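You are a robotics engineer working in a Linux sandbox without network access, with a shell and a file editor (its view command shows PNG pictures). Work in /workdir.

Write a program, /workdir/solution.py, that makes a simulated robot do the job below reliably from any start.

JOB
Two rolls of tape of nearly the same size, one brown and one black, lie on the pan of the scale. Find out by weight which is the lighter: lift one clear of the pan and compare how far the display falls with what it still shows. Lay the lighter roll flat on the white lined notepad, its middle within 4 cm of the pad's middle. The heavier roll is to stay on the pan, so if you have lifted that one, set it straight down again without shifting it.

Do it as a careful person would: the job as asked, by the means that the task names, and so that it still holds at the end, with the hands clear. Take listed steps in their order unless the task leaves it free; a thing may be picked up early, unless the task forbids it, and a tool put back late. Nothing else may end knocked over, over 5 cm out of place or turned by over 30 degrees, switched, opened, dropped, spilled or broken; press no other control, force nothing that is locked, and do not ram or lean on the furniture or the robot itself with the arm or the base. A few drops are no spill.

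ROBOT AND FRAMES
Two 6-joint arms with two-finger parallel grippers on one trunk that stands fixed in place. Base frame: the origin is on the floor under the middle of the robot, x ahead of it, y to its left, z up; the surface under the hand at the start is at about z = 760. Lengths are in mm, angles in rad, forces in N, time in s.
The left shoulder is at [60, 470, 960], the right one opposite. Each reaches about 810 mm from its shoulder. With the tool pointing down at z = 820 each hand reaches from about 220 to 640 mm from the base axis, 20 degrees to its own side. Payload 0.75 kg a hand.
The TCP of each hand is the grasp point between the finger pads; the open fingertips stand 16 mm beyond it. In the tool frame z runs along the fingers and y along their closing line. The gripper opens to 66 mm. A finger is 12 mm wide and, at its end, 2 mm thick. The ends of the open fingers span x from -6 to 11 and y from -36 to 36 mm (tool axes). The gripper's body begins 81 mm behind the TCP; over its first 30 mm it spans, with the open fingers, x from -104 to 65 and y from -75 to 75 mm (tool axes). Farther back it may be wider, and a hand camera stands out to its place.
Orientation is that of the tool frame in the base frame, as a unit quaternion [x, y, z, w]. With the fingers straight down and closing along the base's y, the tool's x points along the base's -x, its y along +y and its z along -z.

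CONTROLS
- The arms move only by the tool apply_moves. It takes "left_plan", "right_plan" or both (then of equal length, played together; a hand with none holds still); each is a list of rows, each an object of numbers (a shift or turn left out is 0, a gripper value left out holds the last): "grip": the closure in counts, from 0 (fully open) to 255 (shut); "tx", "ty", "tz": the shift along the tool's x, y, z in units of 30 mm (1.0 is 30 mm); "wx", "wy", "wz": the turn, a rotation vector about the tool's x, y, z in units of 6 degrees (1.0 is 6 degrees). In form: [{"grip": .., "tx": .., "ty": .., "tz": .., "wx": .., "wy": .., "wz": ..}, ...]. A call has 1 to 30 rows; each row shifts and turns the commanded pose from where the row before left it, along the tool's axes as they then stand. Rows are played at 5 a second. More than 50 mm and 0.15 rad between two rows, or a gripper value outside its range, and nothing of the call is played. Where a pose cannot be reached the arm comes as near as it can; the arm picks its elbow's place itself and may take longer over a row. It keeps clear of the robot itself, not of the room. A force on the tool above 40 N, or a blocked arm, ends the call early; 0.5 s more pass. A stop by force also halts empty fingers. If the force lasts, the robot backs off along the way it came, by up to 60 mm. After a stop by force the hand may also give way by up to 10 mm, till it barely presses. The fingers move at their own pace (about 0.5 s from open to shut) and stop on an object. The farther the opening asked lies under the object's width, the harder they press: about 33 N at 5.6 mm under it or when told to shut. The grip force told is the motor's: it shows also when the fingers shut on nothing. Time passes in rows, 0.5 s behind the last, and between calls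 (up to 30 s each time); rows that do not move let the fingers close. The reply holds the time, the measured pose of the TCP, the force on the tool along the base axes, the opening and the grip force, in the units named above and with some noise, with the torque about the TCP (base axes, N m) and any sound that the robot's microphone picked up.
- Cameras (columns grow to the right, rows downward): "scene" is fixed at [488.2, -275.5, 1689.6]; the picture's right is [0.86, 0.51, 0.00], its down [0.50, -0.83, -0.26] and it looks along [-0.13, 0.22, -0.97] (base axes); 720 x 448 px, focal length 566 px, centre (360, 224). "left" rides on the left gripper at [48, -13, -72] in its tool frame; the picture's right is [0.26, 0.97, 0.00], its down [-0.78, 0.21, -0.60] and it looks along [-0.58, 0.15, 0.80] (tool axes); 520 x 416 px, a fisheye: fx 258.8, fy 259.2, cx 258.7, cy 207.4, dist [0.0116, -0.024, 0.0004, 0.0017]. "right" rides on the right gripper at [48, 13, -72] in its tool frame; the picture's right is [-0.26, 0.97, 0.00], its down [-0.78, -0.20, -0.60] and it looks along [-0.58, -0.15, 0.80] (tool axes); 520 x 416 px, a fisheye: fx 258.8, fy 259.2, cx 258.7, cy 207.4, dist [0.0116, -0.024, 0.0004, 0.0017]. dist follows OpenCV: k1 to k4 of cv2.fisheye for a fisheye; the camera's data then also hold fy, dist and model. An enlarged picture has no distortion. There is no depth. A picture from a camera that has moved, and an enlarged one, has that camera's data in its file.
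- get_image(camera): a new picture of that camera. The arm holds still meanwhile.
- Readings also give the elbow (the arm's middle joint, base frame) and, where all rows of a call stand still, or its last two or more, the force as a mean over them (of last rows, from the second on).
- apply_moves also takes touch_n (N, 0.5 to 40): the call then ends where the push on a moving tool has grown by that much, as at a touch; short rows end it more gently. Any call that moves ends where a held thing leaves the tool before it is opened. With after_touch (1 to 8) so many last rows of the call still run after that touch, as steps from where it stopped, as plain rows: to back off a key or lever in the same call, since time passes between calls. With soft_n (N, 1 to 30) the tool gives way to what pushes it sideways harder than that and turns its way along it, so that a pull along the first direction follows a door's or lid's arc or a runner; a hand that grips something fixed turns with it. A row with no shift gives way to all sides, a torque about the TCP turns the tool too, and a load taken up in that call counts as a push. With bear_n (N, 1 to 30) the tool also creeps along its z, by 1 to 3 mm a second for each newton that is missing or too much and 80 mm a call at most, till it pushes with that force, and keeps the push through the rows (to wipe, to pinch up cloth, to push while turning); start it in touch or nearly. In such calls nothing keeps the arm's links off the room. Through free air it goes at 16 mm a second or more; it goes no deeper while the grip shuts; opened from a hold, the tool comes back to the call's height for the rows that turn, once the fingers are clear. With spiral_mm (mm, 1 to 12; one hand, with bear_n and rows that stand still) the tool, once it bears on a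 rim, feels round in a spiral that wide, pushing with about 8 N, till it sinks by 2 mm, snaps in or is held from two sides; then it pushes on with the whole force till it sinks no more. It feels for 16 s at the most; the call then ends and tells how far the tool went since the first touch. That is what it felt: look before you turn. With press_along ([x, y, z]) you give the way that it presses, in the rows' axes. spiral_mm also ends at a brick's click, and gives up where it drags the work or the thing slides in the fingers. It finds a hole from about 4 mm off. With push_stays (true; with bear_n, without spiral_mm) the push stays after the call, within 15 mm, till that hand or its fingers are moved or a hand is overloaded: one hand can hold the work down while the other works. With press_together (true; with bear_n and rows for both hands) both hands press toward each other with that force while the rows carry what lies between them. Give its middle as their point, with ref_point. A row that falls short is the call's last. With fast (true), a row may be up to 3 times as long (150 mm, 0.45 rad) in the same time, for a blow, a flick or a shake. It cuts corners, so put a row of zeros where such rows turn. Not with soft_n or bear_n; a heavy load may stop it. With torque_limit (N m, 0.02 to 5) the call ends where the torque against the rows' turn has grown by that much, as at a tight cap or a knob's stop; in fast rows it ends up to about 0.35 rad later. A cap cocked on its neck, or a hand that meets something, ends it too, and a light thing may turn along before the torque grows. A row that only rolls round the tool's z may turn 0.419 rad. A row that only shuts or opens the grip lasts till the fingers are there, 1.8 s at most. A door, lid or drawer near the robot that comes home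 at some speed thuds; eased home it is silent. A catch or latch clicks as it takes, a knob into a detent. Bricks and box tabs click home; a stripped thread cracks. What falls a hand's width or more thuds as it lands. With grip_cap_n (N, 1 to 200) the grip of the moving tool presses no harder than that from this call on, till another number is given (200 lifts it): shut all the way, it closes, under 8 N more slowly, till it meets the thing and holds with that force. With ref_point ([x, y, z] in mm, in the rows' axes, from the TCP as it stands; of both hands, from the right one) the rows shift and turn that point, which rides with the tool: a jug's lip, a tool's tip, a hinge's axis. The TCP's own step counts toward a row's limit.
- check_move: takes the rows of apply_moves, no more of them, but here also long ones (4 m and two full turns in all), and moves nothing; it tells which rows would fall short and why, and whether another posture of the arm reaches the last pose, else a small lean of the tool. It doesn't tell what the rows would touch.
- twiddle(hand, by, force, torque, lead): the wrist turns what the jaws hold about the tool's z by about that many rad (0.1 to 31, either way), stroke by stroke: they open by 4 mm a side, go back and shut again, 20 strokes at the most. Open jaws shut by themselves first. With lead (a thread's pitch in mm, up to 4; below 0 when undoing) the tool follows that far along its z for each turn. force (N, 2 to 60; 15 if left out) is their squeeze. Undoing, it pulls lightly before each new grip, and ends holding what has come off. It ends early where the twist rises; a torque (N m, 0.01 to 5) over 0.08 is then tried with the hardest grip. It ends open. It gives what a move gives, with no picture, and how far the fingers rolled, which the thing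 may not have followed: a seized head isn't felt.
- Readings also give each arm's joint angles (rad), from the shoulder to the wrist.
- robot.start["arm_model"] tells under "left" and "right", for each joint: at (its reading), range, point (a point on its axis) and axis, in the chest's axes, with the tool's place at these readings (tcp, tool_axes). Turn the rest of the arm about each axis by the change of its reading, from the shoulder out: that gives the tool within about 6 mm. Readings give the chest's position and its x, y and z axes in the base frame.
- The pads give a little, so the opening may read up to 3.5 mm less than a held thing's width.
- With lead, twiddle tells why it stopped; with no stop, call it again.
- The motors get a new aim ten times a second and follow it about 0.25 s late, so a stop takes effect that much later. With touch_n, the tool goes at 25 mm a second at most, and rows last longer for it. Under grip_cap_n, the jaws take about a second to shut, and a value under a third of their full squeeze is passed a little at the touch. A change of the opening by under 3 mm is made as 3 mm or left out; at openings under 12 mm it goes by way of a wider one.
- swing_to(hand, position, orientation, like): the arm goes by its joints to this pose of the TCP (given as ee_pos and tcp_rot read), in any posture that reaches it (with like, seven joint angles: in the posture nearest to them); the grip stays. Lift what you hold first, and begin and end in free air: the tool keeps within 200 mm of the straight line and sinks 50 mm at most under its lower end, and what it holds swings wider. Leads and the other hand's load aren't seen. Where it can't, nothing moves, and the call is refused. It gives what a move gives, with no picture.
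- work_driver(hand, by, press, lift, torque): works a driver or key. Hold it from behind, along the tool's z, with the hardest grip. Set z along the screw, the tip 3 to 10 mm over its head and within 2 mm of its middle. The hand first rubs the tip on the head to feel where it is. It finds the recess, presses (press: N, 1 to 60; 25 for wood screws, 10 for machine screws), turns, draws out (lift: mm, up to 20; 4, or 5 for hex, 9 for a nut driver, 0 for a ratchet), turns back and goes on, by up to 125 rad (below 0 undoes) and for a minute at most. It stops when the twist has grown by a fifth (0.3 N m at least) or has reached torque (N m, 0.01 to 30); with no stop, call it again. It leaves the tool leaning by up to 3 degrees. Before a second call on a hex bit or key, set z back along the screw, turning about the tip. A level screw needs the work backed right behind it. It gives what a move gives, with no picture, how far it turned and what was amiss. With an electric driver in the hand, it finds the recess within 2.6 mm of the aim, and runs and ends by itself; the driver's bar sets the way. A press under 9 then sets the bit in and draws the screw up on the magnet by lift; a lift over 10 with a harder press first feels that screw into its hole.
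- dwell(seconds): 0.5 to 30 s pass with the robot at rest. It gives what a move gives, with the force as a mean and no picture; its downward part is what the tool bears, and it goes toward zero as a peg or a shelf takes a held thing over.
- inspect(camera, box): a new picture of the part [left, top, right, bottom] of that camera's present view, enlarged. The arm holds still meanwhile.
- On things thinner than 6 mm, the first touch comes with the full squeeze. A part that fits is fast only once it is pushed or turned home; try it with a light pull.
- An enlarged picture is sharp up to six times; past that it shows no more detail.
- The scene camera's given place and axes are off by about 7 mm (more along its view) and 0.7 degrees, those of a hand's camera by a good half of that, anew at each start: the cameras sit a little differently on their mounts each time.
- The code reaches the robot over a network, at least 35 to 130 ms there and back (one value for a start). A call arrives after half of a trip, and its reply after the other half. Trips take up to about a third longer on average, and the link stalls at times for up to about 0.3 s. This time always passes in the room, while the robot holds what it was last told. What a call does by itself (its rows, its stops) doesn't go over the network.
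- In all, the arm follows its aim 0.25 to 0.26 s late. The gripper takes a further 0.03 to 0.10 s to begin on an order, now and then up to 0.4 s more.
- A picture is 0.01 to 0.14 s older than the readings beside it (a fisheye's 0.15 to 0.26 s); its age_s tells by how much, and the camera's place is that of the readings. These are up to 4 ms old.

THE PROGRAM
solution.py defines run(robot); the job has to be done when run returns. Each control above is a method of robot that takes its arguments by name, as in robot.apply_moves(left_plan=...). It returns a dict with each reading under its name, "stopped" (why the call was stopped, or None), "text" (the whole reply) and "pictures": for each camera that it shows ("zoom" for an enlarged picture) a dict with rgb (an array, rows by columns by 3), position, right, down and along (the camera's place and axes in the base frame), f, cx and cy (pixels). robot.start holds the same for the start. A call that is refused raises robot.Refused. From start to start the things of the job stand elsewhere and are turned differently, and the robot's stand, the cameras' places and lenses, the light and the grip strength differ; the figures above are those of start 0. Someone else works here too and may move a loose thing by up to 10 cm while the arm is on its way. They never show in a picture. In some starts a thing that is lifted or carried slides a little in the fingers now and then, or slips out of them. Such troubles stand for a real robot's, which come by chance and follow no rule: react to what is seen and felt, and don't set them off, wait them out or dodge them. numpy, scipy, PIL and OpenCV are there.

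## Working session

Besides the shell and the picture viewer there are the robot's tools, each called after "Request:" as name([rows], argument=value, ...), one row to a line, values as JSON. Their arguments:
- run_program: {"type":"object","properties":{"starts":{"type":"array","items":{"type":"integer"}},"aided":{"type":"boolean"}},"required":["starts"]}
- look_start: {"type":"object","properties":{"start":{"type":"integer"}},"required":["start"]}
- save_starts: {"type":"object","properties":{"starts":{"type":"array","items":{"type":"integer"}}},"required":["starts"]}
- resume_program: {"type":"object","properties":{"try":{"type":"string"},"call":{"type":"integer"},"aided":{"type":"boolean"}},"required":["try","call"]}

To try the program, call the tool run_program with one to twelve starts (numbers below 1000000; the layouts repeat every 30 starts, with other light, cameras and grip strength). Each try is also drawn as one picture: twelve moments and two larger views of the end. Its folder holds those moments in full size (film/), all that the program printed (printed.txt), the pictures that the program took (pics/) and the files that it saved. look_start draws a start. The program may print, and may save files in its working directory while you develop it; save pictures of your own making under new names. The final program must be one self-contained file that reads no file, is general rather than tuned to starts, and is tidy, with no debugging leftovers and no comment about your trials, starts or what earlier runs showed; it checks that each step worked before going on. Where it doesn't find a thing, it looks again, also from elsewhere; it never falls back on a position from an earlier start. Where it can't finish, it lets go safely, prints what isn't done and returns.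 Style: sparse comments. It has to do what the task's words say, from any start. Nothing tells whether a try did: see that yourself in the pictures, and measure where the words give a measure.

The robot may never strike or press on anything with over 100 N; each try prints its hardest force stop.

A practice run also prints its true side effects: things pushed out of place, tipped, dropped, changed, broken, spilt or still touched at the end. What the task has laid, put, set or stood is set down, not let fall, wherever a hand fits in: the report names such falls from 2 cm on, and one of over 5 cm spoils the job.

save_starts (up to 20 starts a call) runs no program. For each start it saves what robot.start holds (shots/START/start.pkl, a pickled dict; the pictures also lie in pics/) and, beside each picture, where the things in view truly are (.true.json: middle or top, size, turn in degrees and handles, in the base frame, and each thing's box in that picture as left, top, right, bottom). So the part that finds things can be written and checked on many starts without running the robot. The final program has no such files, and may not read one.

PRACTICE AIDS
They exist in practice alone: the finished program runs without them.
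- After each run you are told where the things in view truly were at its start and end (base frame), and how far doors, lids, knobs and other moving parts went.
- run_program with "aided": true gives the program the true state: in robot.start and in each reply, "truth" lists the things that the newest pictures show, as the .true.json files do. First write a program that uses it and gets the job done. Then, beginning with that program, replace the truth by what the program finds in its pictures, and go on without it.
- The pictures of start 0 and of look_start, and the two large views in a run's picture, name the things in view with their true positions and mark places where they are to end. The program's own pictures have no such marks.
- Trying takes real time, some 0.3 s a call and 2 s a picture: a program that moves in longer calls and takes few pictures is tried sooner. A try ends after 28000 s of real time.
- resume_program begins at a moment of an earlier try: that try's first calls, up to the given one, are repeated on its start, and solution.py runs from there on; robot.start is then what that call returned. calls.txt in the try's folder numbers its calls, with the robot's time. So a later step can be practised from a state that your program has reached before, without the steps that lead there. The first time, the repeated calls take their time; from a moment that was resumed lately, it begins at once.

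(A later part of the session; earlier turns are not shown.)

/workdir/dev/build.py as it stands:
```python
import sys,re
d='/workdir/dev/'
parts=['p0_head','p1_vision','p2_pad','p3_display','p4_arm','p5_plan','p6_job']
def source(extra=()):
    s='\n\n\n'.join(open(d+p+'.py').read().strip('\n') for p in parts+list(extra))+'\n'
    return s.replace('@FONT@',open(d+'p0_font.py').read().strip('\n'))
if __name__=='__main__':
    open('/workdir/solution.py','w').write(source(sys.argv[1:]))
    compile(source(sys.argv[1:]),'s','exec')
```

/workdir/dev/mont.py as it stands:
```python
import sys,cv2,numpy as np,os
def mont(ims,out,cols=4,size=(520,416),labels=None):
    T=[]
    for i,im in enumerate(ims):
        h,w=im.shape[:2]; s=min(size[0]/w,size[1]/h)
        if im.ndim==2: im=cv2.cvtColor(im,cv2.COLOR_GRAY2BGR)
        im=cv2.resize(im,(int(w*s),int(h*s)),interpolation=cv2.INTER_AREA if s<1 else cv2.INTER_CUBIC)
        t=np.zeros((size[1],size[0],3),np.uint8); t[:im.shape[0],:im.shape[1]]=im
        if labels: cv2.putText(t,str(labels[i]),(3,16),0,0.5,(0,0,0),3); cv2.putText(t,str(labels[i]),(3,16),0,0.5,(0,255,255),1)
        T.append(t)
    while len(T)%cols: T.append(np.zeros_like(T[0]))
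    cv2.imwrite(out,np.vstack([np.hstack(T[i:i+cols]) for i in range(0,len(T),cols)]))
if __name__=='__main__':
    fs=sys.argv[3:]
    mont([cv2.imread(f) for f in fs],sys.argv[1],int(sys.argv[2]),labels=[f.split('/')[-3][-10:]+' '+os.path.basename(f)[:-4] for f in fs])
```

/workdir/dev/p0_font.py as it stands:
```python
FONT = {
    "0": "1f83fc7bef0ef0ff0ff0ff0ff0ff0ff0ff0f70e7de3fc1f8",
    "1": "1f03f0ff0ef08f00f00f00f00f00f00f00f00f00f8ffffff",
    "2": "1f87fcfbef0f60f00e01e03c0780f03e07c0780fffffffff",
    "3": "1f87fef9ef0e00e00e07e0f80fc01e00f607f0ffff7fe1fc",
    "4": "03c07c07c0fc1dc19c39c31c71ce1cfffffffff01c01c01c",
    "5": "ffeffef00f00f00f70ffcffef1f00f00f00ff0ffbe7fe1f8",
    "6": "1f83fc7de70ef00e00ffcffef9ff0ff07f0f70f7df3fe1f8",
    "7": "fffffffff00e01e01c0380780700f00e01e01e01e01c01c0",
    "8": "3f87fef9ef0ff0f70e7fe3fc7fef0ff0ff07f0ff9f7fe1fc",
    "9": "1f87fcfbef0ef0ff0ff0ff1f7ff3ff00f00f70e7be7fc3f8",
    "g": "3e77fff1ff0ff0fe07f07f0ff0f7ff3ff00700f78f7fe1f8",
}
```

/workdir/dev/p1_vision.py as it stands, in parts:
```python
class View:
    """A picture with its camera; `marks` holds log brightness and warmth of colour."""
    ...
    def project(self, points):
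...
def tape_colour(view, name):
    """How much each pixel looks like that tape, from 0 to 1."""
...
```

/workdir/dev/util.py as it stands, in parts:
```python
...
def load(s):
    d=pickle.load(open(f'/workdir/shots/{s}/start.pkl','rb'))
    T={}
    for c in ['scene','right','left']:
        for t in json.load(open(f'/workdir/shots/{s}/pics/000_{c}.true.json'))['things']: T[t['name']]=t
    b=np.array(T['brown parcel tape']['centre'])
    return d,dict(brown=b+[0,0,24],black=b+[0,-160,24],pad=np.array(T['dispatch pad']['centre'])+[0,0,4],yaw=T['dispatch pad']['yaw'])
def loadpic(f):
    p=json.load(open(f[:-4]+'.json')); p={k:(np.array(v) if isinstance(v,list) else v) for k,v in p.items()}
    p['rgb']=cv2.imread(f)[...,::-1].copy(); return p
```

View /workdir/runs/011_start24/film.png

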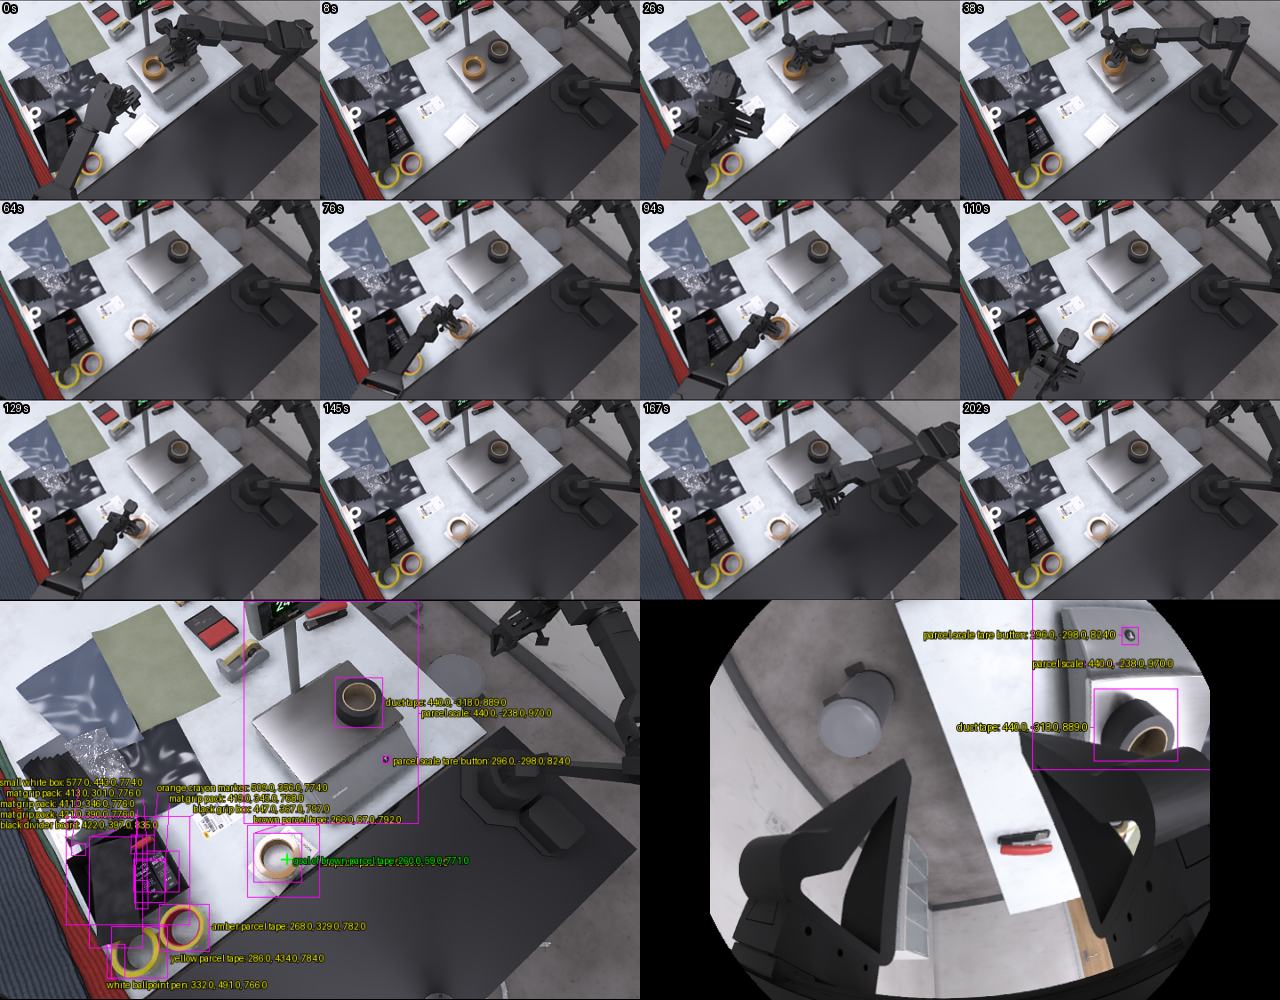

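```bash
cd /workdir && for s in 22 27; do echo == $s; sed -n '/^pick \[/,/^set_down ->/p' runs/011_start$s/log.txt | grep -v 'grams\|find_pad' | sed 's/ duc\[.*//' | cut -c1-190; done; echo; sed -n '/^pick \[/,/^pick -> True/p' runs/011_start21/log.txt | sed 's/ duc\[.*//' | cut -c1-170; grep -A6 '!!' runs/011_start23/log.txt | cut -c1-200
```

```text
== 22
pick ['brown'] bro[490, -64, 889]0
approach [] bro[490, -64, 889]0
  t20.9 r to [ 421.5  -63.8 1018.1] err [-6.   5.   1.1] [-0.3 -0.7  1. ] F [-9.5, -13.1, -3.2] w 50.1 0.0 bro[490, -64, 889]0
  find_roll hand brown (array([501.3, -60.7, 912.5]), 0.87, array([-3.8, -1.8]))
  find_roll hand black None
  t22.8 r to [466.1 -20.1 949. ] err [-1.8  2.3  0.9] [ 0.1 -0.2  0.3] F [-12.7, -14.6, -1.1] w 50.1 0.0 bro[490, -64, 889]0
  find_roll hand brown (array([499.3, -54.8, 908.9]), 0.86, array([-0.3,  0.2]))
approach -> 0.7587213915941503
  t26.3 r to [467.7 -21.1 892.9] err [ 0.1 -0.1 -0.8] [-0.4  0.2  0. ] F [1.3, 3.0, 6.9] w 50.1 0.0 bro[490, -64, 889]0
   opening 0 22.2 [469.1 -22.  891.7] bro[487, -60, 889]0
  t29.9 r to [469.1 -22.  921.7] err [-0.6 -0.3 -7. ] [-0.7  0.8 -0.1] F [5.2, 7.9, -9.2] w 20.7 23.2 bro[490, -59, 911]4
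pick -> True
  t33.8 r to [468.2 -21.5 926.9] err [ 0.4 -0.8 -2.4]  F [-0.2, 0.5, -11.8] w 20.7 23.4 bro[490, -60, 920]4
weigh -> brown
deliver ['brown'] bro[490, -59, 923]4
  t40.2 l to [ 279.9  559.7 1070.2] err [-1.   1.7 -4. ] [-0.7  0.4 -0.4] F [0.1, -0.7, 4.6] w 66.0 0.1 bro[491, -59, 925]4
carry [] bro[491, -59, 925]4
  t44.6 r to [328.  170.7 928.7] err [ 0.3 -0.1 -1.1] [-0.2 -0.2 -0.2] F [-14.8, -32.9, -5.6] w 20.7 22.8 bro[365, 152, 925]4
set_down [] bro[365, 152, 925]4
  t47.5 r to [328.  170.7 822. ] err [-1.1 -0.6 -3.8] [-0.2 -0.2  0.2] F [3.9, 8.7, 2.5] w 20.7 22.4 bro[365, 151, 815]4
   step gap [ 2.  -0.6  2.5] F [-0.9, -1.2, 4.5] bro[365, 152, 813]4
   step gap [ 1.5 -1.1  0.7] F [-9.2, -19.4, 1.2] bro[367, 154, 806]13
   step gap [ 0.9 -1.7  1.6] F [-11.0, -24.3, 4.7] bro[366, 154, 803]12
   step gap [ 1.8 -0.3  6.1] F [-5.9, -12.9, 6.3] bro[367, 155, 804]13
   step gap [ 1.8 -0.1  0.6] F [-9.7, -20.7, 2.0] bro[367, 155, 803]13
let_go [] bro[367, 155, 803]13
   opening 50.0 49.5 [326.2 170.3 806.9] bro[367, 157, 792]0
  t54.8 r to [326.2 170.3 881.9] err [ 0.9  0.6 -0.7]  F [-0.4, -1.0, -9.1] w 49.5 0.0 bro[367, 157, 792]0
set_down -> True
== 27
pick ['brown'] bro[490, -53, 889]0 dis[360, 157, 764]0
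approach [] bro[490, -53, 889]0 dis[360, 157, 764]0
  t13.6 r to [ 434.8  -50.6 1019. ] err [ 0.1 -2.2 -9.5] [-1.5  0.  -0.2] F [-9.6, -12.3, -2.9] w 50.2 0.0 bro[490, -53, 889]0
  find_roll hand brown (array([497.9, -62.8, 898.9]), 0.84, array([-1.3,  2.8]))
  find_roll hand black None
  t15.3 r to [471.4 -26.9 940.8] err [ 1.1 -0.3 -3.1] [-0.5 -0.2  0.1] F [-12.2, -12.4, -1.9] w 50.2 0.1 bro[531, -63, 889]0
  find_roll hand brown (array([529.4, -68. , 901.2]), 0.8, array([-0.3,  0.4]))
  t16.6 r to [497.8 -34.3 940.4] err [ 1.1 -0.2 -3.8] [ 0.1  0.4 -0.2] F [-17.0, -15.4, -2.8] w 50.2 0.1 bro[565, -70, 889]0
  find_roll hand brown (array([574.3, -78.5, 903.9]), 0.69, array([-0.1,  0.2]))
pick -> False
pick ['brown'] bro[565, -70, 889]0
approach [] bro[565, -70, 889]0
  t21.7 r to [ 512.9  -49.2 1008.1] err [-1.7  1.7 -2.1] [-0.4  0.3  0.3] F [-15.0, -18.2, -4.9] w 50.2 0.1 bro[565, -70, 889]0
  find_roll hand brown (array([577.9, -84.5, 905.4]), 0.89, array([ 0.5, -1.2]))
  find_roll hand black None
  t23.5 r to [562.1 -41.3 943.3] err [-2.2 -1.2 -2.8] [-0.4  0.1 -0.2] F [-16.4, -17.0, -0.9] w 50.2 0.2 bro[565, -70, 889]0
  find_roll hand brown (array([576.6, -80.7, 903.6]), 0.89, array([0.4, 0.1]))
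approach -> 0.3016132254135943
  !! stopped in row 4 (right hand): the force on the tool changed by as much as was asked; the commanded pose now lies on the row's line, as far along as the tool got []
  t27.3 r to [562.9 -36.9 887.9] err [ 4.3 -0.5  6.9] [ 0.1 -0.8  0.2] F [8.0, 7.5, 1.7] w 49.8 0.0 bro[567, -68, 889]0
   opening 0 22.8 [567.  -37.5 895. ] bro[564, -71, 889]0
  t30.0 r to [567.  -37.5 925. ] err [-1.8  2.7  3.1] [ 1.6  0.7 -0.4] F [-0.9, -1.1, -11.2] w 17.8 33.2 bro[571, -69, 922]14
pick -> True
  t33.8 r to [565.5 -34.4 939.9] err [-1.5  2.2  1.5]  F [-1.4, -1.4, -11.5] w 17.8 33.2 bro[570, -66, 934]13
weigh -> brown
deliver ['brown'] bro[570, -66, 936]14
  t39.7 l to [ 280.1  559.9 1069.9] err [-4.9 -0.2 -7. ] [-1.1  0.7 -0.1] F [-0.8, -0.9, 4.6] w 66.0 0.1 bro[571, -66, 939]14
carry [] bro[571, -66, 939]14
  t42.2 r to [564.7 -31.5 997.9] err [-1.5  1.4  1.8]  F [-0.5, -1.8, -10.9] w 17.8 32.5 bro[570, -65, 993]14
  t47.0 r to [326.9 172.  999.7] err [-0.1  0.2  4.1] [-0.  -0.4 -0.3] F [-14.2, -33.2, -9.9] w 17.8 32.7 bro[357, 160, 1000]16
set_down [] bro[357, 160, 1000]16
  t51.0 r to [331.3 182.5 822. ] err [ 2.9 -1.   2.7] [ 0.2 -0.  -0.2] F [-11.1, -27.0, 3.0] w 17.8 32.9 bro[365, 169, 821]16
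   step gap [-1.  -1.4  1. ] F [-10.4, -27.0, 3.6] bro[365, 170, 817]16
   step gap [-0.9 -1.3  1.3] F [-9.0, -23.4, 3.0] bro[366, 171, 813]16
   step gap [-0.2  0.1  5. ] F [-2.8, -7.4, 3.1] bro[366, 172, 813]16
   step gap [ 0.2 -0.3  5.1] F [-4.1, -5.3, 2.7] bro[367, 172, 809]16
   step gap [ 0.5 -0.2  6.1] F [-5.9, -15.5, 5.0] bro[367, 172, 806]16
   step gap [ 0.6 -0.1  0.6] F [0.3, 1.0, 1.4] bro[367, 172, 806]16
let_go [] bro[367, 172, 806]16
   opening 50.0 49.8 [337.  182.7 810.5] bro[368, 174, 792]0
  t58.5 r to [337.  182.7 885.5] err [0.9 0.  1.7]  F [-0.3, -3.1, -7.6] w 49.8 0.1 bro[368, 174, 792]0
set_down -> True

pick ['brown'] bro[490, -112, 889]0
approach [] bro[490, -112, 889]0
  t29.6 r to [ 432.3 -102.1 1020.6] err [-4.2  2.6 -1.6] [-0.9 -0.2  0.3] F [-13.8, -15.3, -8.7] w 50.0 0.0 bro[490, -112, 889]0
  find_roll hand brown (array([ 488.4, -114. ,  911. ]), 0.89, array([-0.8,  0.8]))
  find_roll hand black None
  t31.5 r to [460.5 -77.  950.7] err [-1.9  3.8 -0.1] [-0.3 -0.2  0.4] F [-15.5, -15.6, -4.4] w 50.0 0.1 bro[528, -139, 889]0
  find_roll hand brown (array([ 529. , -138.9,  911.8]), 0.71, array([0.5, 0.1]))
  t33.0 r to [ 499.7 -103.7  951.6] err [-1.  -0.6 -1.9] [-0.2  0.5 -0. ] F [-17.8, -15.3, -4.3] w 50.0 0.0 bro[548, -152, 889]0
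  find_roll hand brown (array([ 549.5, -156.1,  913.4]), 0.76, array([ 0.2, -0. ]))
pick -> False
grams [] bro[548, -152, 889]0
  read_grams fixed  440
  read_grams fixed  440
grams -> 440
pick ['brown'] bro[548, -152, 889]0
approach [] bro[548, -152, 889]0
  t38.2 r to [ 482.5 -168.  1017.5] err [-0.2 -0.5  1.5] [ 0.2 -0.3 -0.3] F [18.1, 12.3, 4.3] w 50.0 0.1 bro[548, -152, 889]0
  find_roll hand brown (array([ 546.4, -155.5,  913.3]), 0.81, array([ 0.1, -0.2]))
  find_roll hand black None
  t40.0 r to [ 509.3 -127.7  952.1] err [ 0.5  0.7 -0.5] [-0.3  0.1 -0.4] F [-18.1, -14.0, -4.0] w 50.0 0.1 bro[548, -152, 889]0
  find_roll hand brown (array([ 549.2, -154.5,  912.4]), 0.81, array([-0.3, -0.2]))
approach -> 0.9190200496075616
  t43.5 r to [ 512.4 -126.3  896.2] err [ 0.7  1.6 -0.6] [-0.1 -0.1  0.4] F [5.5, 3.7, 6.9] w 50.0 0.1 bro[548, -152, 889]0
   opening 0 18.9 [ 513.1 -124.4  894.7] bro[545, -152, 889]0
  t46.4 r to [ 513.1 -124.4  924.7] err [-1.1 -2.1 -5.6] [-0.3  0.3 -0.2] F [-2.1, -1.6, -11.4] w 18.9 23.9 bro[544, -155, 914]1
pick -> True
  !! stopped in row 4 (right hand): the force on the tool changed by as much as was asked; the commanded pose now lies on the row's line, as far along as the tool got []
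  t19.1 r to [510.7 -46.6 897.7] err [ 0.7 -1.4  1.1] [ 0.2 -0.3 -0.1] F [-1.6, -0.6, -0.8] w 50.2 0.2 bro[540, -76, 889]0 duc[540, -236, 889]0 dis[410, 134, 764]0
   opening 0 22.0 [511.5 -48.2 899. ] bro[534, -79, 889]0 duc[540, -236, 889]0 dis[410, 134, 764]0
  t22.0 r to [511.5 -48.2 929. ] err [-0.5 -0.5  0.3] [-0.2  0.  -0. ] F [-1.2, -1.0, -12.1] w 22.0 21.4 bro[534, -80, 920]1 duc[540, -236, 889]0 dis[410, 134, 764]0
pick -> True
grams [] bro[534, -80, 920]1 duc[540, -236, 889]0 dis[410, 134, 764]0
  read_grams fixed  240
```

```bash
cd /workdir && ls runs/011_start27/pics | head -50; python3 - <<'E'
import json,glob
f=sorted(glob.glob('/workdir/shots/1/pics/*scene.true.json'))[0]
for t in json.load(open(f)):
    if 'brown' in t['name']: print(t)
E
```

```text
000_left.json
000_left.png
000_right.json
000_right.png
000_scene.json
000_scene.png
001_scene.json
001_scene.png
002_scene.json
002_scene.png
003_scene.json
003_scene.png
005_left.json
005_left.png
008_zoom.json
008_zoom.png
010_zoom.json
010_zoom.png
013_right.json
013_right.png
015_right.json
015_right.png
017_right.json
017_right.png
019_zoom.json
019_zoom.png
022_zoom.json
022_zoom.png
024_right.json
024_right.png
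026_right.json
026_right.png
032_zoom.json
032_zoom.png
035_zoom.json
035_zoom.png
038_zoom.json
038_zoom.png
040_zoom.json
040_zoom.png
043_scene.json
043_scene.png
061_scene.json
061_scene.png
062_scene.json
062_scene.pngTraceback (most recent call last):
  File "<stdin>", line 4, in <module>
TypeError: string indices must be integers, not 'str'
```

```bash
cd /workdir && python3 - <<'E'
import json,glob
f=sorted(glob.glob('/workdir/shots/1/pics/*scene.true.json'))[0]
j=json.load(open(f))
print(type(j), list(j)[:5] if isinstance(j,dict) else '')
for k,v in j.items():
    if isinstance(v,list):
        for t in v:
            if isinstance(t,dict) and 'brown' in t.get('name',''): print(k,t)
E
ls runs/011_start27/film; python3 dev/mont.py /tmp/m.png 3 runs/011_start27/pics/024_right.png runs/011_start27/pics/026_right.png runs/011_start24/pics/0[56]*scene.png | head
```

```text
<class 'dict'> ['time_s', 'things']
things {'name': 'brown parcel tape', 'centre': [540.0, -326.0, 889.0], 'size': [110.0, 107.0, 48.0], 'yaw': -90.0, 'tilt': 0, 'foot_top_z': [865.0, 913.0], 'box': [189, 293, 277, 379]}
00_0s.png
01_1s.png
02_1s.png
03_14s.png
04_19s.png
05_32s.png
06_40s.png
07_47s.png
08_53s.png
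09_66s.png
10_66s.png
11_67s.png
```

View /tmp/m.png

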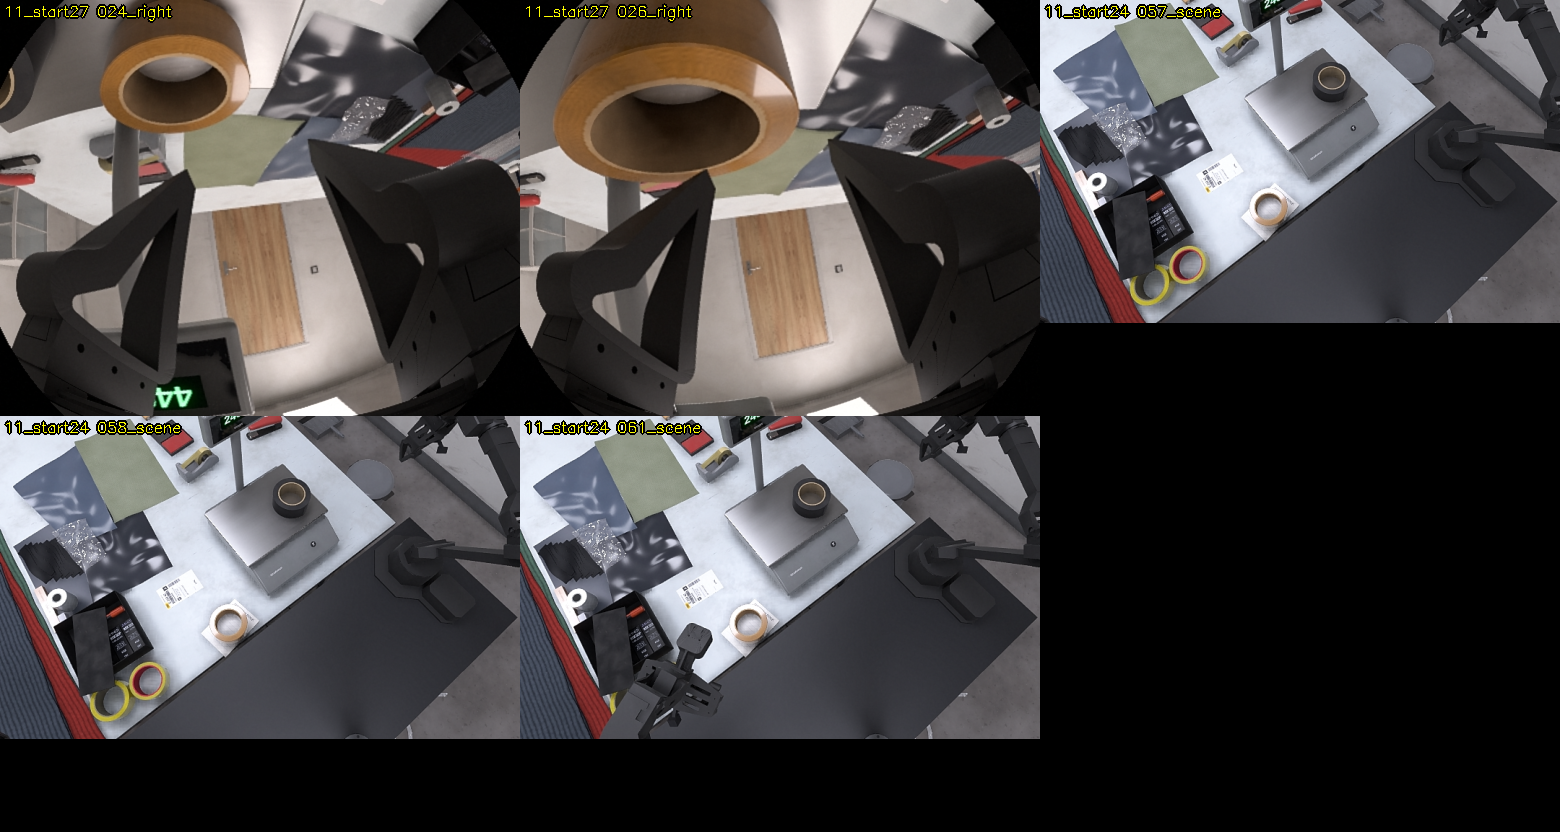

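```bash
cd /workdir && tail -12 runs/010_start17/calls.txt | cut -c1-200; cat > solution.py <<'E'
def show(r):
    t=[t for t in r.get('truth') or [] if 'brown' in t['name']]
    print(r['right_gripper_width'], r['right_grasp_force'], r['right_ee_pos'], [(a['centre'],a['tilt'],a['yaw']) for a in t])
def run(robot):
    r=robot.get_image(camera='right'); show(r)
    for w in (14,18,21,24,28,34,42,50):
        r=robot.apply_moves(right_plan=[{'grip':round(255*(1-w/66))},{}]); show(r)
    robot.get_image(camera='right')
E
```

```text
38 46.8 s apply_moves
39 47.6 s apply_moves
40 48.3 s apply_moves
41 49.1 s apply_moves
42 49.9 s apply_moves
43 50.7 s apply_moves
44 51.8 s apply_moves
45 53.4 s apply_moves
46 55.4 s apply_moves
47 60.6 s apply_moves
48 60.7 s get_image
49 61.3 s get_image
```

Request:
resume_program(try="010_start17", call=43, aided=true)

```text
start 17: the program crashed; ended at 51 s after 1 calls; force stops 0; side effects: spare tape is still touched; picture: runs/012_start17/film.png
truly, at the start (base frame, mm): brown parcel tape middle [540.0, -123.0, 889.0], turned -90.0 degrees; dispatch pad middle [410.0, 87.0, 764.0], turned -90.0 degrees; amber parcel tape middle [368.0, 329.0, 782.0], turned -90.0 degrees; shipping label middle [555.0, 115.0, 761.0], its own corners [[514.0, 52.0, 761.0], [590.0, 48.0, 761.0], [596.0, 178.0, 761.0], [520.0, 182.0, 761.0]], 100% lying open; mat grip pack middle [513.0, 301.0, 776.0], turned -93.0 degrees; yellow parcel tape middle [386.0, 434.0, 784.0], turned -90.0 degrees; mat grip pack middle [511.0, 346.0, 776.0], turned -93.0 degrees; black divider board middle [522.0, 397.0, 835.0], turned -112.0 degrees
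truly, at the end (base frame, mm): brown parcel tape middle [407.0, 80.0, 798.0], turned -63.0 degrees; dispatch pad middle [410.0, 87.0, 764.0], turned -90.0 degrees; shipping label middle [555.0, 115.0, 761.0], its own corners [[514.0, 52.0, 761.0], [590.0, 48.0, 761.0], [596.0, 178.0, 761.0], [520.0, 182.0, 761.0]], 100% lying open; amber parcel tape middle [368.0, 329.0, 782.0], turned -90.0 degrees; mat grip pack middle [513.0, 301.0, 776.0], turned -93.0 degrees; mat grip pack middle [511.0, 346.0, 776.0], turned -93.0 degrees; black grip box middle [547.0, 367.0, 797.0], turned -93.0 degrees; yellow parcel tape middle [386.0, 434.0, 784.0], turned -90.0 degrees; mat grip pack middle [521.0, 390.0, 776.0], turned -93.0 degrees; black divider board middle [522.0, 397.0, 835.0], turned -112.0 degrees; orange crayon marker middle [609.0, 356.0, 774.0], turned 177.0 degrees; parcel scale middle [540.0, -203.0, 970.0], turned -90.0 degrees; parcel scale tare button middle [396.0, -263.0, 824.0], slid to -0.0 (shut 0.0, open 2.0); duct tape middle [540.0, -283.0, 889.0], turned -90.0 degrees; top drawer unit drawer middle [578.0, -150.0, 503.0], slid to 0.0 (shut 0.0, open 455.0); used dark mailer middle [801.0, 189.0, 765.0], its own corners [[635.0, 90.0, 763.0], [960.0, 50.0, 760.0], [950.0, 285.0, 769.0], [660.0, 360.0, 761.0]], 100% lying open
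truly, parts that move: parcel scale tare button slides from 0 (shut) to 2 (open) mm: -0 at the start, -0 to -0 on the way, -0 at the end; top drawer unit drawer slides from 0 (shut) to 455 (open) mm: 0 at the start, 0 to 0 on the way, 0 at the end
Traceback (most recent call last):
  File "solution.py", line 5, in run
    r=robot.get_image(camera='right'); show(r)
                                       ~~~~^^^
  File "solution.py", line 3, in show
    print(r['right_gripper_width'], r['right_grasp_force'], r['right_ee_pos'], [(a['centre'],a['tilt'],a['yaw']) for a in t])
          ~^^^^^^^^^^^^^^^^^^^^^^^
KeyError: 'right_gripper_width'
```

```bash
cd /workdir && sed -i "s/r=robot.get_image(camera='right'); show(r)/robot.get_image(camera='right'); show(robot.start)/" solution.py
```

```text
(no output)
```

Request:
resume_program(try="010_start17", call=43, aided=true)

```text
start 17: the program ran to its end; ended at 62 s after 10 calls; force stops 0; side effects: none; picture: runs/013_start17/film.png
truly, at the start (base frame, mm): brown parcel tape middle [540.0, -123.0, 889.0], turned -90.0 degrees; dispatch pad middle [410.0, 87.0, 764.0], turned -90.0 degrees; amber parcel tape middle [368.0, 329.0, 782.0], turned -90.0 degrees; shipping label middle [555.0, 115.0, 761.0], its own corners [[514.0, 52.0, 761.0], [590.0, 48.0, 761.0], [596.0, 178.0, 761.0], [520.0, 182.0, 761.0]], 100% lying open; mat grip pack middle [513.0, 301.0, 776.0], turned -93.0 degrees; yellow parcel tape middle [386.0, 434.0, 784.0], turned -90.0 degrees; mat grip pack middle [511.0, 346.0, 776.0], turned -93.0 degrees; black divider board middle [522.0, 397.0, 835.0], turned -112.0 degrees
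truly, at the end (base frame, mm): brown parcel tape middle [405.0, 78.0, 792.0], turned -66.0 degrees; dispatch pad middle [409.0, 87.0, 764.0], turned -90.0 degrees; shipping label middle [555.0, 115.0, 761.0], its own corners [[514.0, 52.0, 761.0], [590.0, 48.0, 761.0], [596.0, 178.0, 761.0], [520.0, 182.0, 761.0]], 100% lying open; amber parcel tape middle [368.0, 329.0, 782.0], turned -90.0 degrees; mat grip pack middle [513.0, 301.0, 776.0], turned -93.0 degrees; mat grip pack middle [511.0, 346.0, 776.0], turned -93.0 degrees; black grip box middle [547.0, 367.0, 797.0], turned -93.0 degrees; yellow parcel tape middle [386.0, 434.0, 784.0], turned -90.0 degrees; black divider board middle [522.0, 397.0, 835.0], turned -112.0 degrees; white ballpoint pen middle [433.0, 491.0, 766.0], turned -93.0 degrees; parcel scale middle [540.0, -203.0, 970.0], turned -90.0 degrees; parcel scale tare button middle [396.0, -263.0, 824.0], slid to -0.0 (shut 0.0, open 2.0); duct tape middle [540.0, -283.0, 889.0], turned -90.0 degrees; white ballpoint pen middle [583.0, 472.0, 766.0], turned -91.0 degrees; top drawer unit drawer middle [578.0, -150.0, 503.0], slid to 0.0 (shut 0.0, open 455.0); used dark mailer middle [801.0, 189.0, 765.0], its own corners [[635.0, 90.0, 763.0], [960.0, 50.0, 760.0], [950.0, 285.0, 769.0], [660.0, 360.0, 761.0]], 100% lying open
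truly, parts that move: parcel scale tare button slides from 0 (shut) to 2 (open) mm: -0 at the start, -0 to -0 on the way, -0 at the end; top drawer unit drawer slides from 0 (shut) to 455 (open) mm: 0 at the start, 0 to 0 on the way, 0 at the end
16.8 31.9 [367.3, 100.1, 800.4] [([407.0, 80.0, 798.0], 7, -63.0)]
17.2 14.0 [367.1, 100.1, 800.2] [([407.0, 80.0, 798.0], 7, -63.0)]
18.8 3.0 [366.2, 100.3, 800.4] [([406.0, 78.0, 792.0], 0, -66.0)]
21.8 0.2 [365.7, 100.5, 800.7] [([405.0, 78.0, 792.0], 0, -66.0)]
24.8 0.0 [365.7, 100.3, 801.3] [([405.0, 78.0, 792.0], 0, -66.0)]
27.7 0.1 [365.2, 100.9, 801.6] [([405.0, 78.0, 792.0], 0, -66.0)]
33.7 0.0 [365.0, 100.6, 801.9] [([405.0, 78.0, 792.0], 0, -66.0)]
41.9 0.0 [365.0, 100.6, 802.0] [([405.0, 78.0, 792.0], 0, -66.0)]
49.8 0.2 [364.9, 100.5, 802.1] [([405.0, 78.0, 792.0], 0, -66.0)]
```

```bash
cd /workdir && ls runs/013_start17/pics | tail -8; python3 dev/mont.py /tmp/m.png 2 $(ls runs/013_start17/pics/*right.png | tail -2)
```

```text
054_right.json
054_right.png
065_right.json
065_right.png
```

View /tmp/m.png

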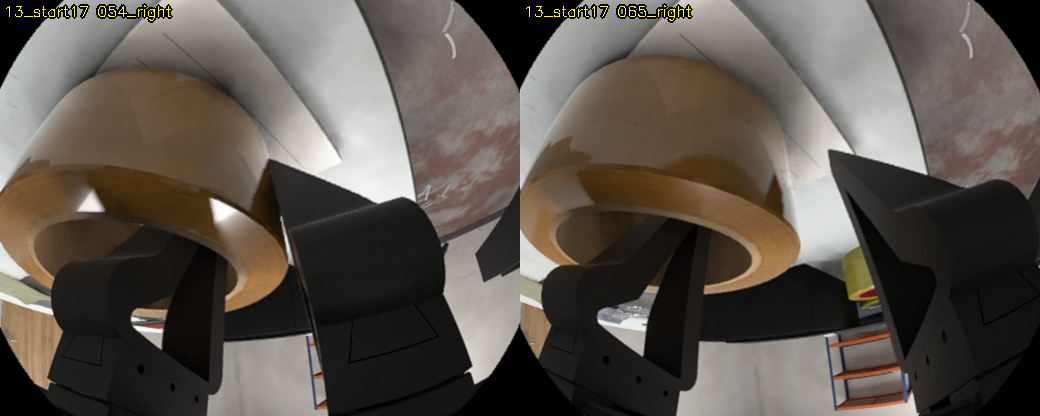

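```bash
cd /workdir && cat dev/util.py | head -40; sed -n '1,/^weigh/p' runs/011_start21/log.txt | cut -c1-150; sed -n '/^carry ->/,$p' runs/011_start26/log.txt | cut -c1-150; nproc
```

```text
import pickle,json,numpy as np,cv2,sys,glob
sys.path.insert(0,'/workdir/dev')
from mont import mont
def load(s):
    d=pickle.load(open(f'/workdir/shots/{s}/start.pkl','rb'))
    T={}
    for c in ['scene','right','left']:
        for t in json.load(open(f'/workdir/shots/{s}/pics/000_{c}.true.json'))['things']: T[t['name']]=t
    b=np.array(T['brown parcel tape']['centre'])
    return d,dict(brown=b+[0,0,24],black=b+[0,-160,24],pad=np.array(T['dispatch pad']['centre'])+[0,0,4],yaw=T['dispatch pad']['yaw'])
def loadpic(f):
    p=json.load(open(f[:-4]+'.json')); p={k:(np.array(v) if isinstance(v,list) else v) for k,v in p.items()}
    p['rgb']=cv2.imread(f)[...,::-1].copy(); return p
survey [] 
search_roll ['brown'] 
  find_roll fixed brown (array([ 491.6, -114.1,  914.4]), 0.56, array([-0. , -0.1]))
  t4.5 l to [ 280.1  560.  1069.9] err [ 0.6  0.3 -2. ] [-1.  -0.2 -0.1] F [-7.4, -4.7, -6.5] w 65.9 0.0 bro[490, -112, 889]0 duc[490, -272, 889]0 dis
  t8.2 r to [ 279.9 -560.  1069.9] err [ 0.6  0.5 -3.8] [ 1.3 -0.   0.1] F [-7.3, 4.5, -8.0] w 65.9 0.1 bro[490, -112, 889]0 duc[490, -272, 889]0 dis[
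  find_roll fixed brown (array([ 491.6, -114.1,  914.6]), 0.58, array([-0. , -0.1]))
  t10.9 r to [ 285.  -371.9 1040. ] err [ 2.1 -1.5  2.3] [ 0.  -0.9  0. ] F [-8.5, -5.0, -6.7] w 65.9 0.1 bro[490, -112, 889]0 duc[490, -272, 889]0 di
  find_roll hand brown None
  t13.7 r to [ 279.9 -560.  1069.9] err [ 0.8  0.7 -2.5] [1.  0.6 0.4] F [-6.7, 4.3, -9.8] w 65.9 0.1 bro[490, -112, 889]0 duc[490, -272, 889]0 dis[32
  t17.6 l to [ 335.1  138.5 1040. ] err [-5.1 -2.9  1.2] [-0.1 -0.2 -0.5] F [-9.4, 13.1, -6.8] w 65.9 0.1 bro[490, -112, 889]0 duc[490, -272, 889]0 di
  find_roll hand brown (array([ 496.5, -108.4,  916.6]), 0.76, array([-1.2,  1.7]))
search_roll ['black'] bro[490, -112, 889]0 duc[490, -272, 889]0 dis[323, 54, 764]0
  find_roll fixed black (array([ 491.6, -274.6,  913. ]), 0.93, array([-0.1,  0. ]))
search_pad [] bro[490, -112, 889]0 duc[490, -272, 889]0 dis[323, 54, 764]0
  find_pad fixed  (array([322.8,  52.8, 771.2]), np.float64(0.98), array([-0.,  0.]))
weigh [] bro[490, -112, 889]0 duc[490, -272, 889]0 dis[323, 54, 764]0
carry -> True
  t48.8 r to [ 389.3  -53.3 1000. ] err [-0.3  1.   1.3]  F [0.9, -0.2, -8.1] w 50.2 0.0 bro[419, -90, 792]0 duc[490, -458, 889]0 dis[414, -87, 764]0
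  t53.2 r to [ 279.9 -559.9 1070. ] err [ 0.5  4.1 -0.7] [ 1.3 -1.   0.6] F [-6.3, 4.3, -8.1] w 50.2 0.1 bro[419, -90, 792]0 duc[490, -458, 889]0 dis[
search_roll ['brown'] bro[419, -90, 792]0 duc[490, -458, 889]0 dis[414, -87, 764]0
  find_roll fixed brown None
  find_roll fixed brown None
  find_roll fixed brown None
  find_roll fixed brown None
  t57.4 r to [ 298.2 -215.7 1040. ] err [4.4 0.3 1.8] [-0.2 -1.3  0.1] F [-7.1, -8.3, -4.8] w 50.2 0.1 bro[419, -90, 792]0 duc[490, -458, 889]0 dis[41
  find_roll hand brown None
  find_roll hand brown (array([425.1, -85.3, 808.8]), 0.63, array([ 1.6, -0.1]))
search_pad [] bro[419, -90, 792]0 duc[490, -458, 889]0 dis[414, -87, 764]0
  find_pad fixed  (array([421.3, -75.3, 769.9]), np.float64(0.86), array([ 0. , -0.1]))
  t61.8 r to [ 279.9 -559.9 1070. ] err [ 0.8  1.6 -1.6] [ 0.8 -0.3  0.6] F [-6.6, 4.9, -8.3] w 50.2 0.0 bro[419, -90, 792]0 duc[490, -458, 889]0 dis[
2
```

```bash
cd /workdir && python3 - <<'E'
import sys; sys.path.insert(0,'dev')
from util import *
import build
exec(build.source())
ims=[]
for f,c in [(sorted(glob.glob('runs/011_start26/pics/*scene.png'))[-1],(425,-80,800)),(sorted(glob.glob('runs/011_start21/pics/*scene.png'))[1],(491,-114,900)),('runs/011_start24/pics/057_scene.png',(269,66,800)),(sorted(glob.glob('runs/011_start23/pics/*scene.png'))[-1],(540,-200,900))]:
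    p=loadpic(f); v=View(p); u=v.project(np.array(c,float)).astype(int)
    im=cv2.copyMakeBorder(p['rgb'][...,::-1].copy(),100,100,100,100,0)[u[1]+30:u[1]+170,u[0]+30:u[0]+170]
    col=(tape_colour(v,'brown')*255).astype(np.uint8); col=cv2.copyMakeBorder(col,100,100,100,100,0)[u[1]+30:u[1]+170,u[0]+30:u[0]+170]
    ims.append(np.vstack([cv2.resize(im,(350,350),interpolation=cv2.INTER_CUBIC),cv2.cvtColor(cv2.resize(col,(350,350)),cv2.COLOR_GRAY2BGR)]))
cv2.imwrite('/tmp/m.png',np.hstack(ims))
E
```

```text
(no output)
```

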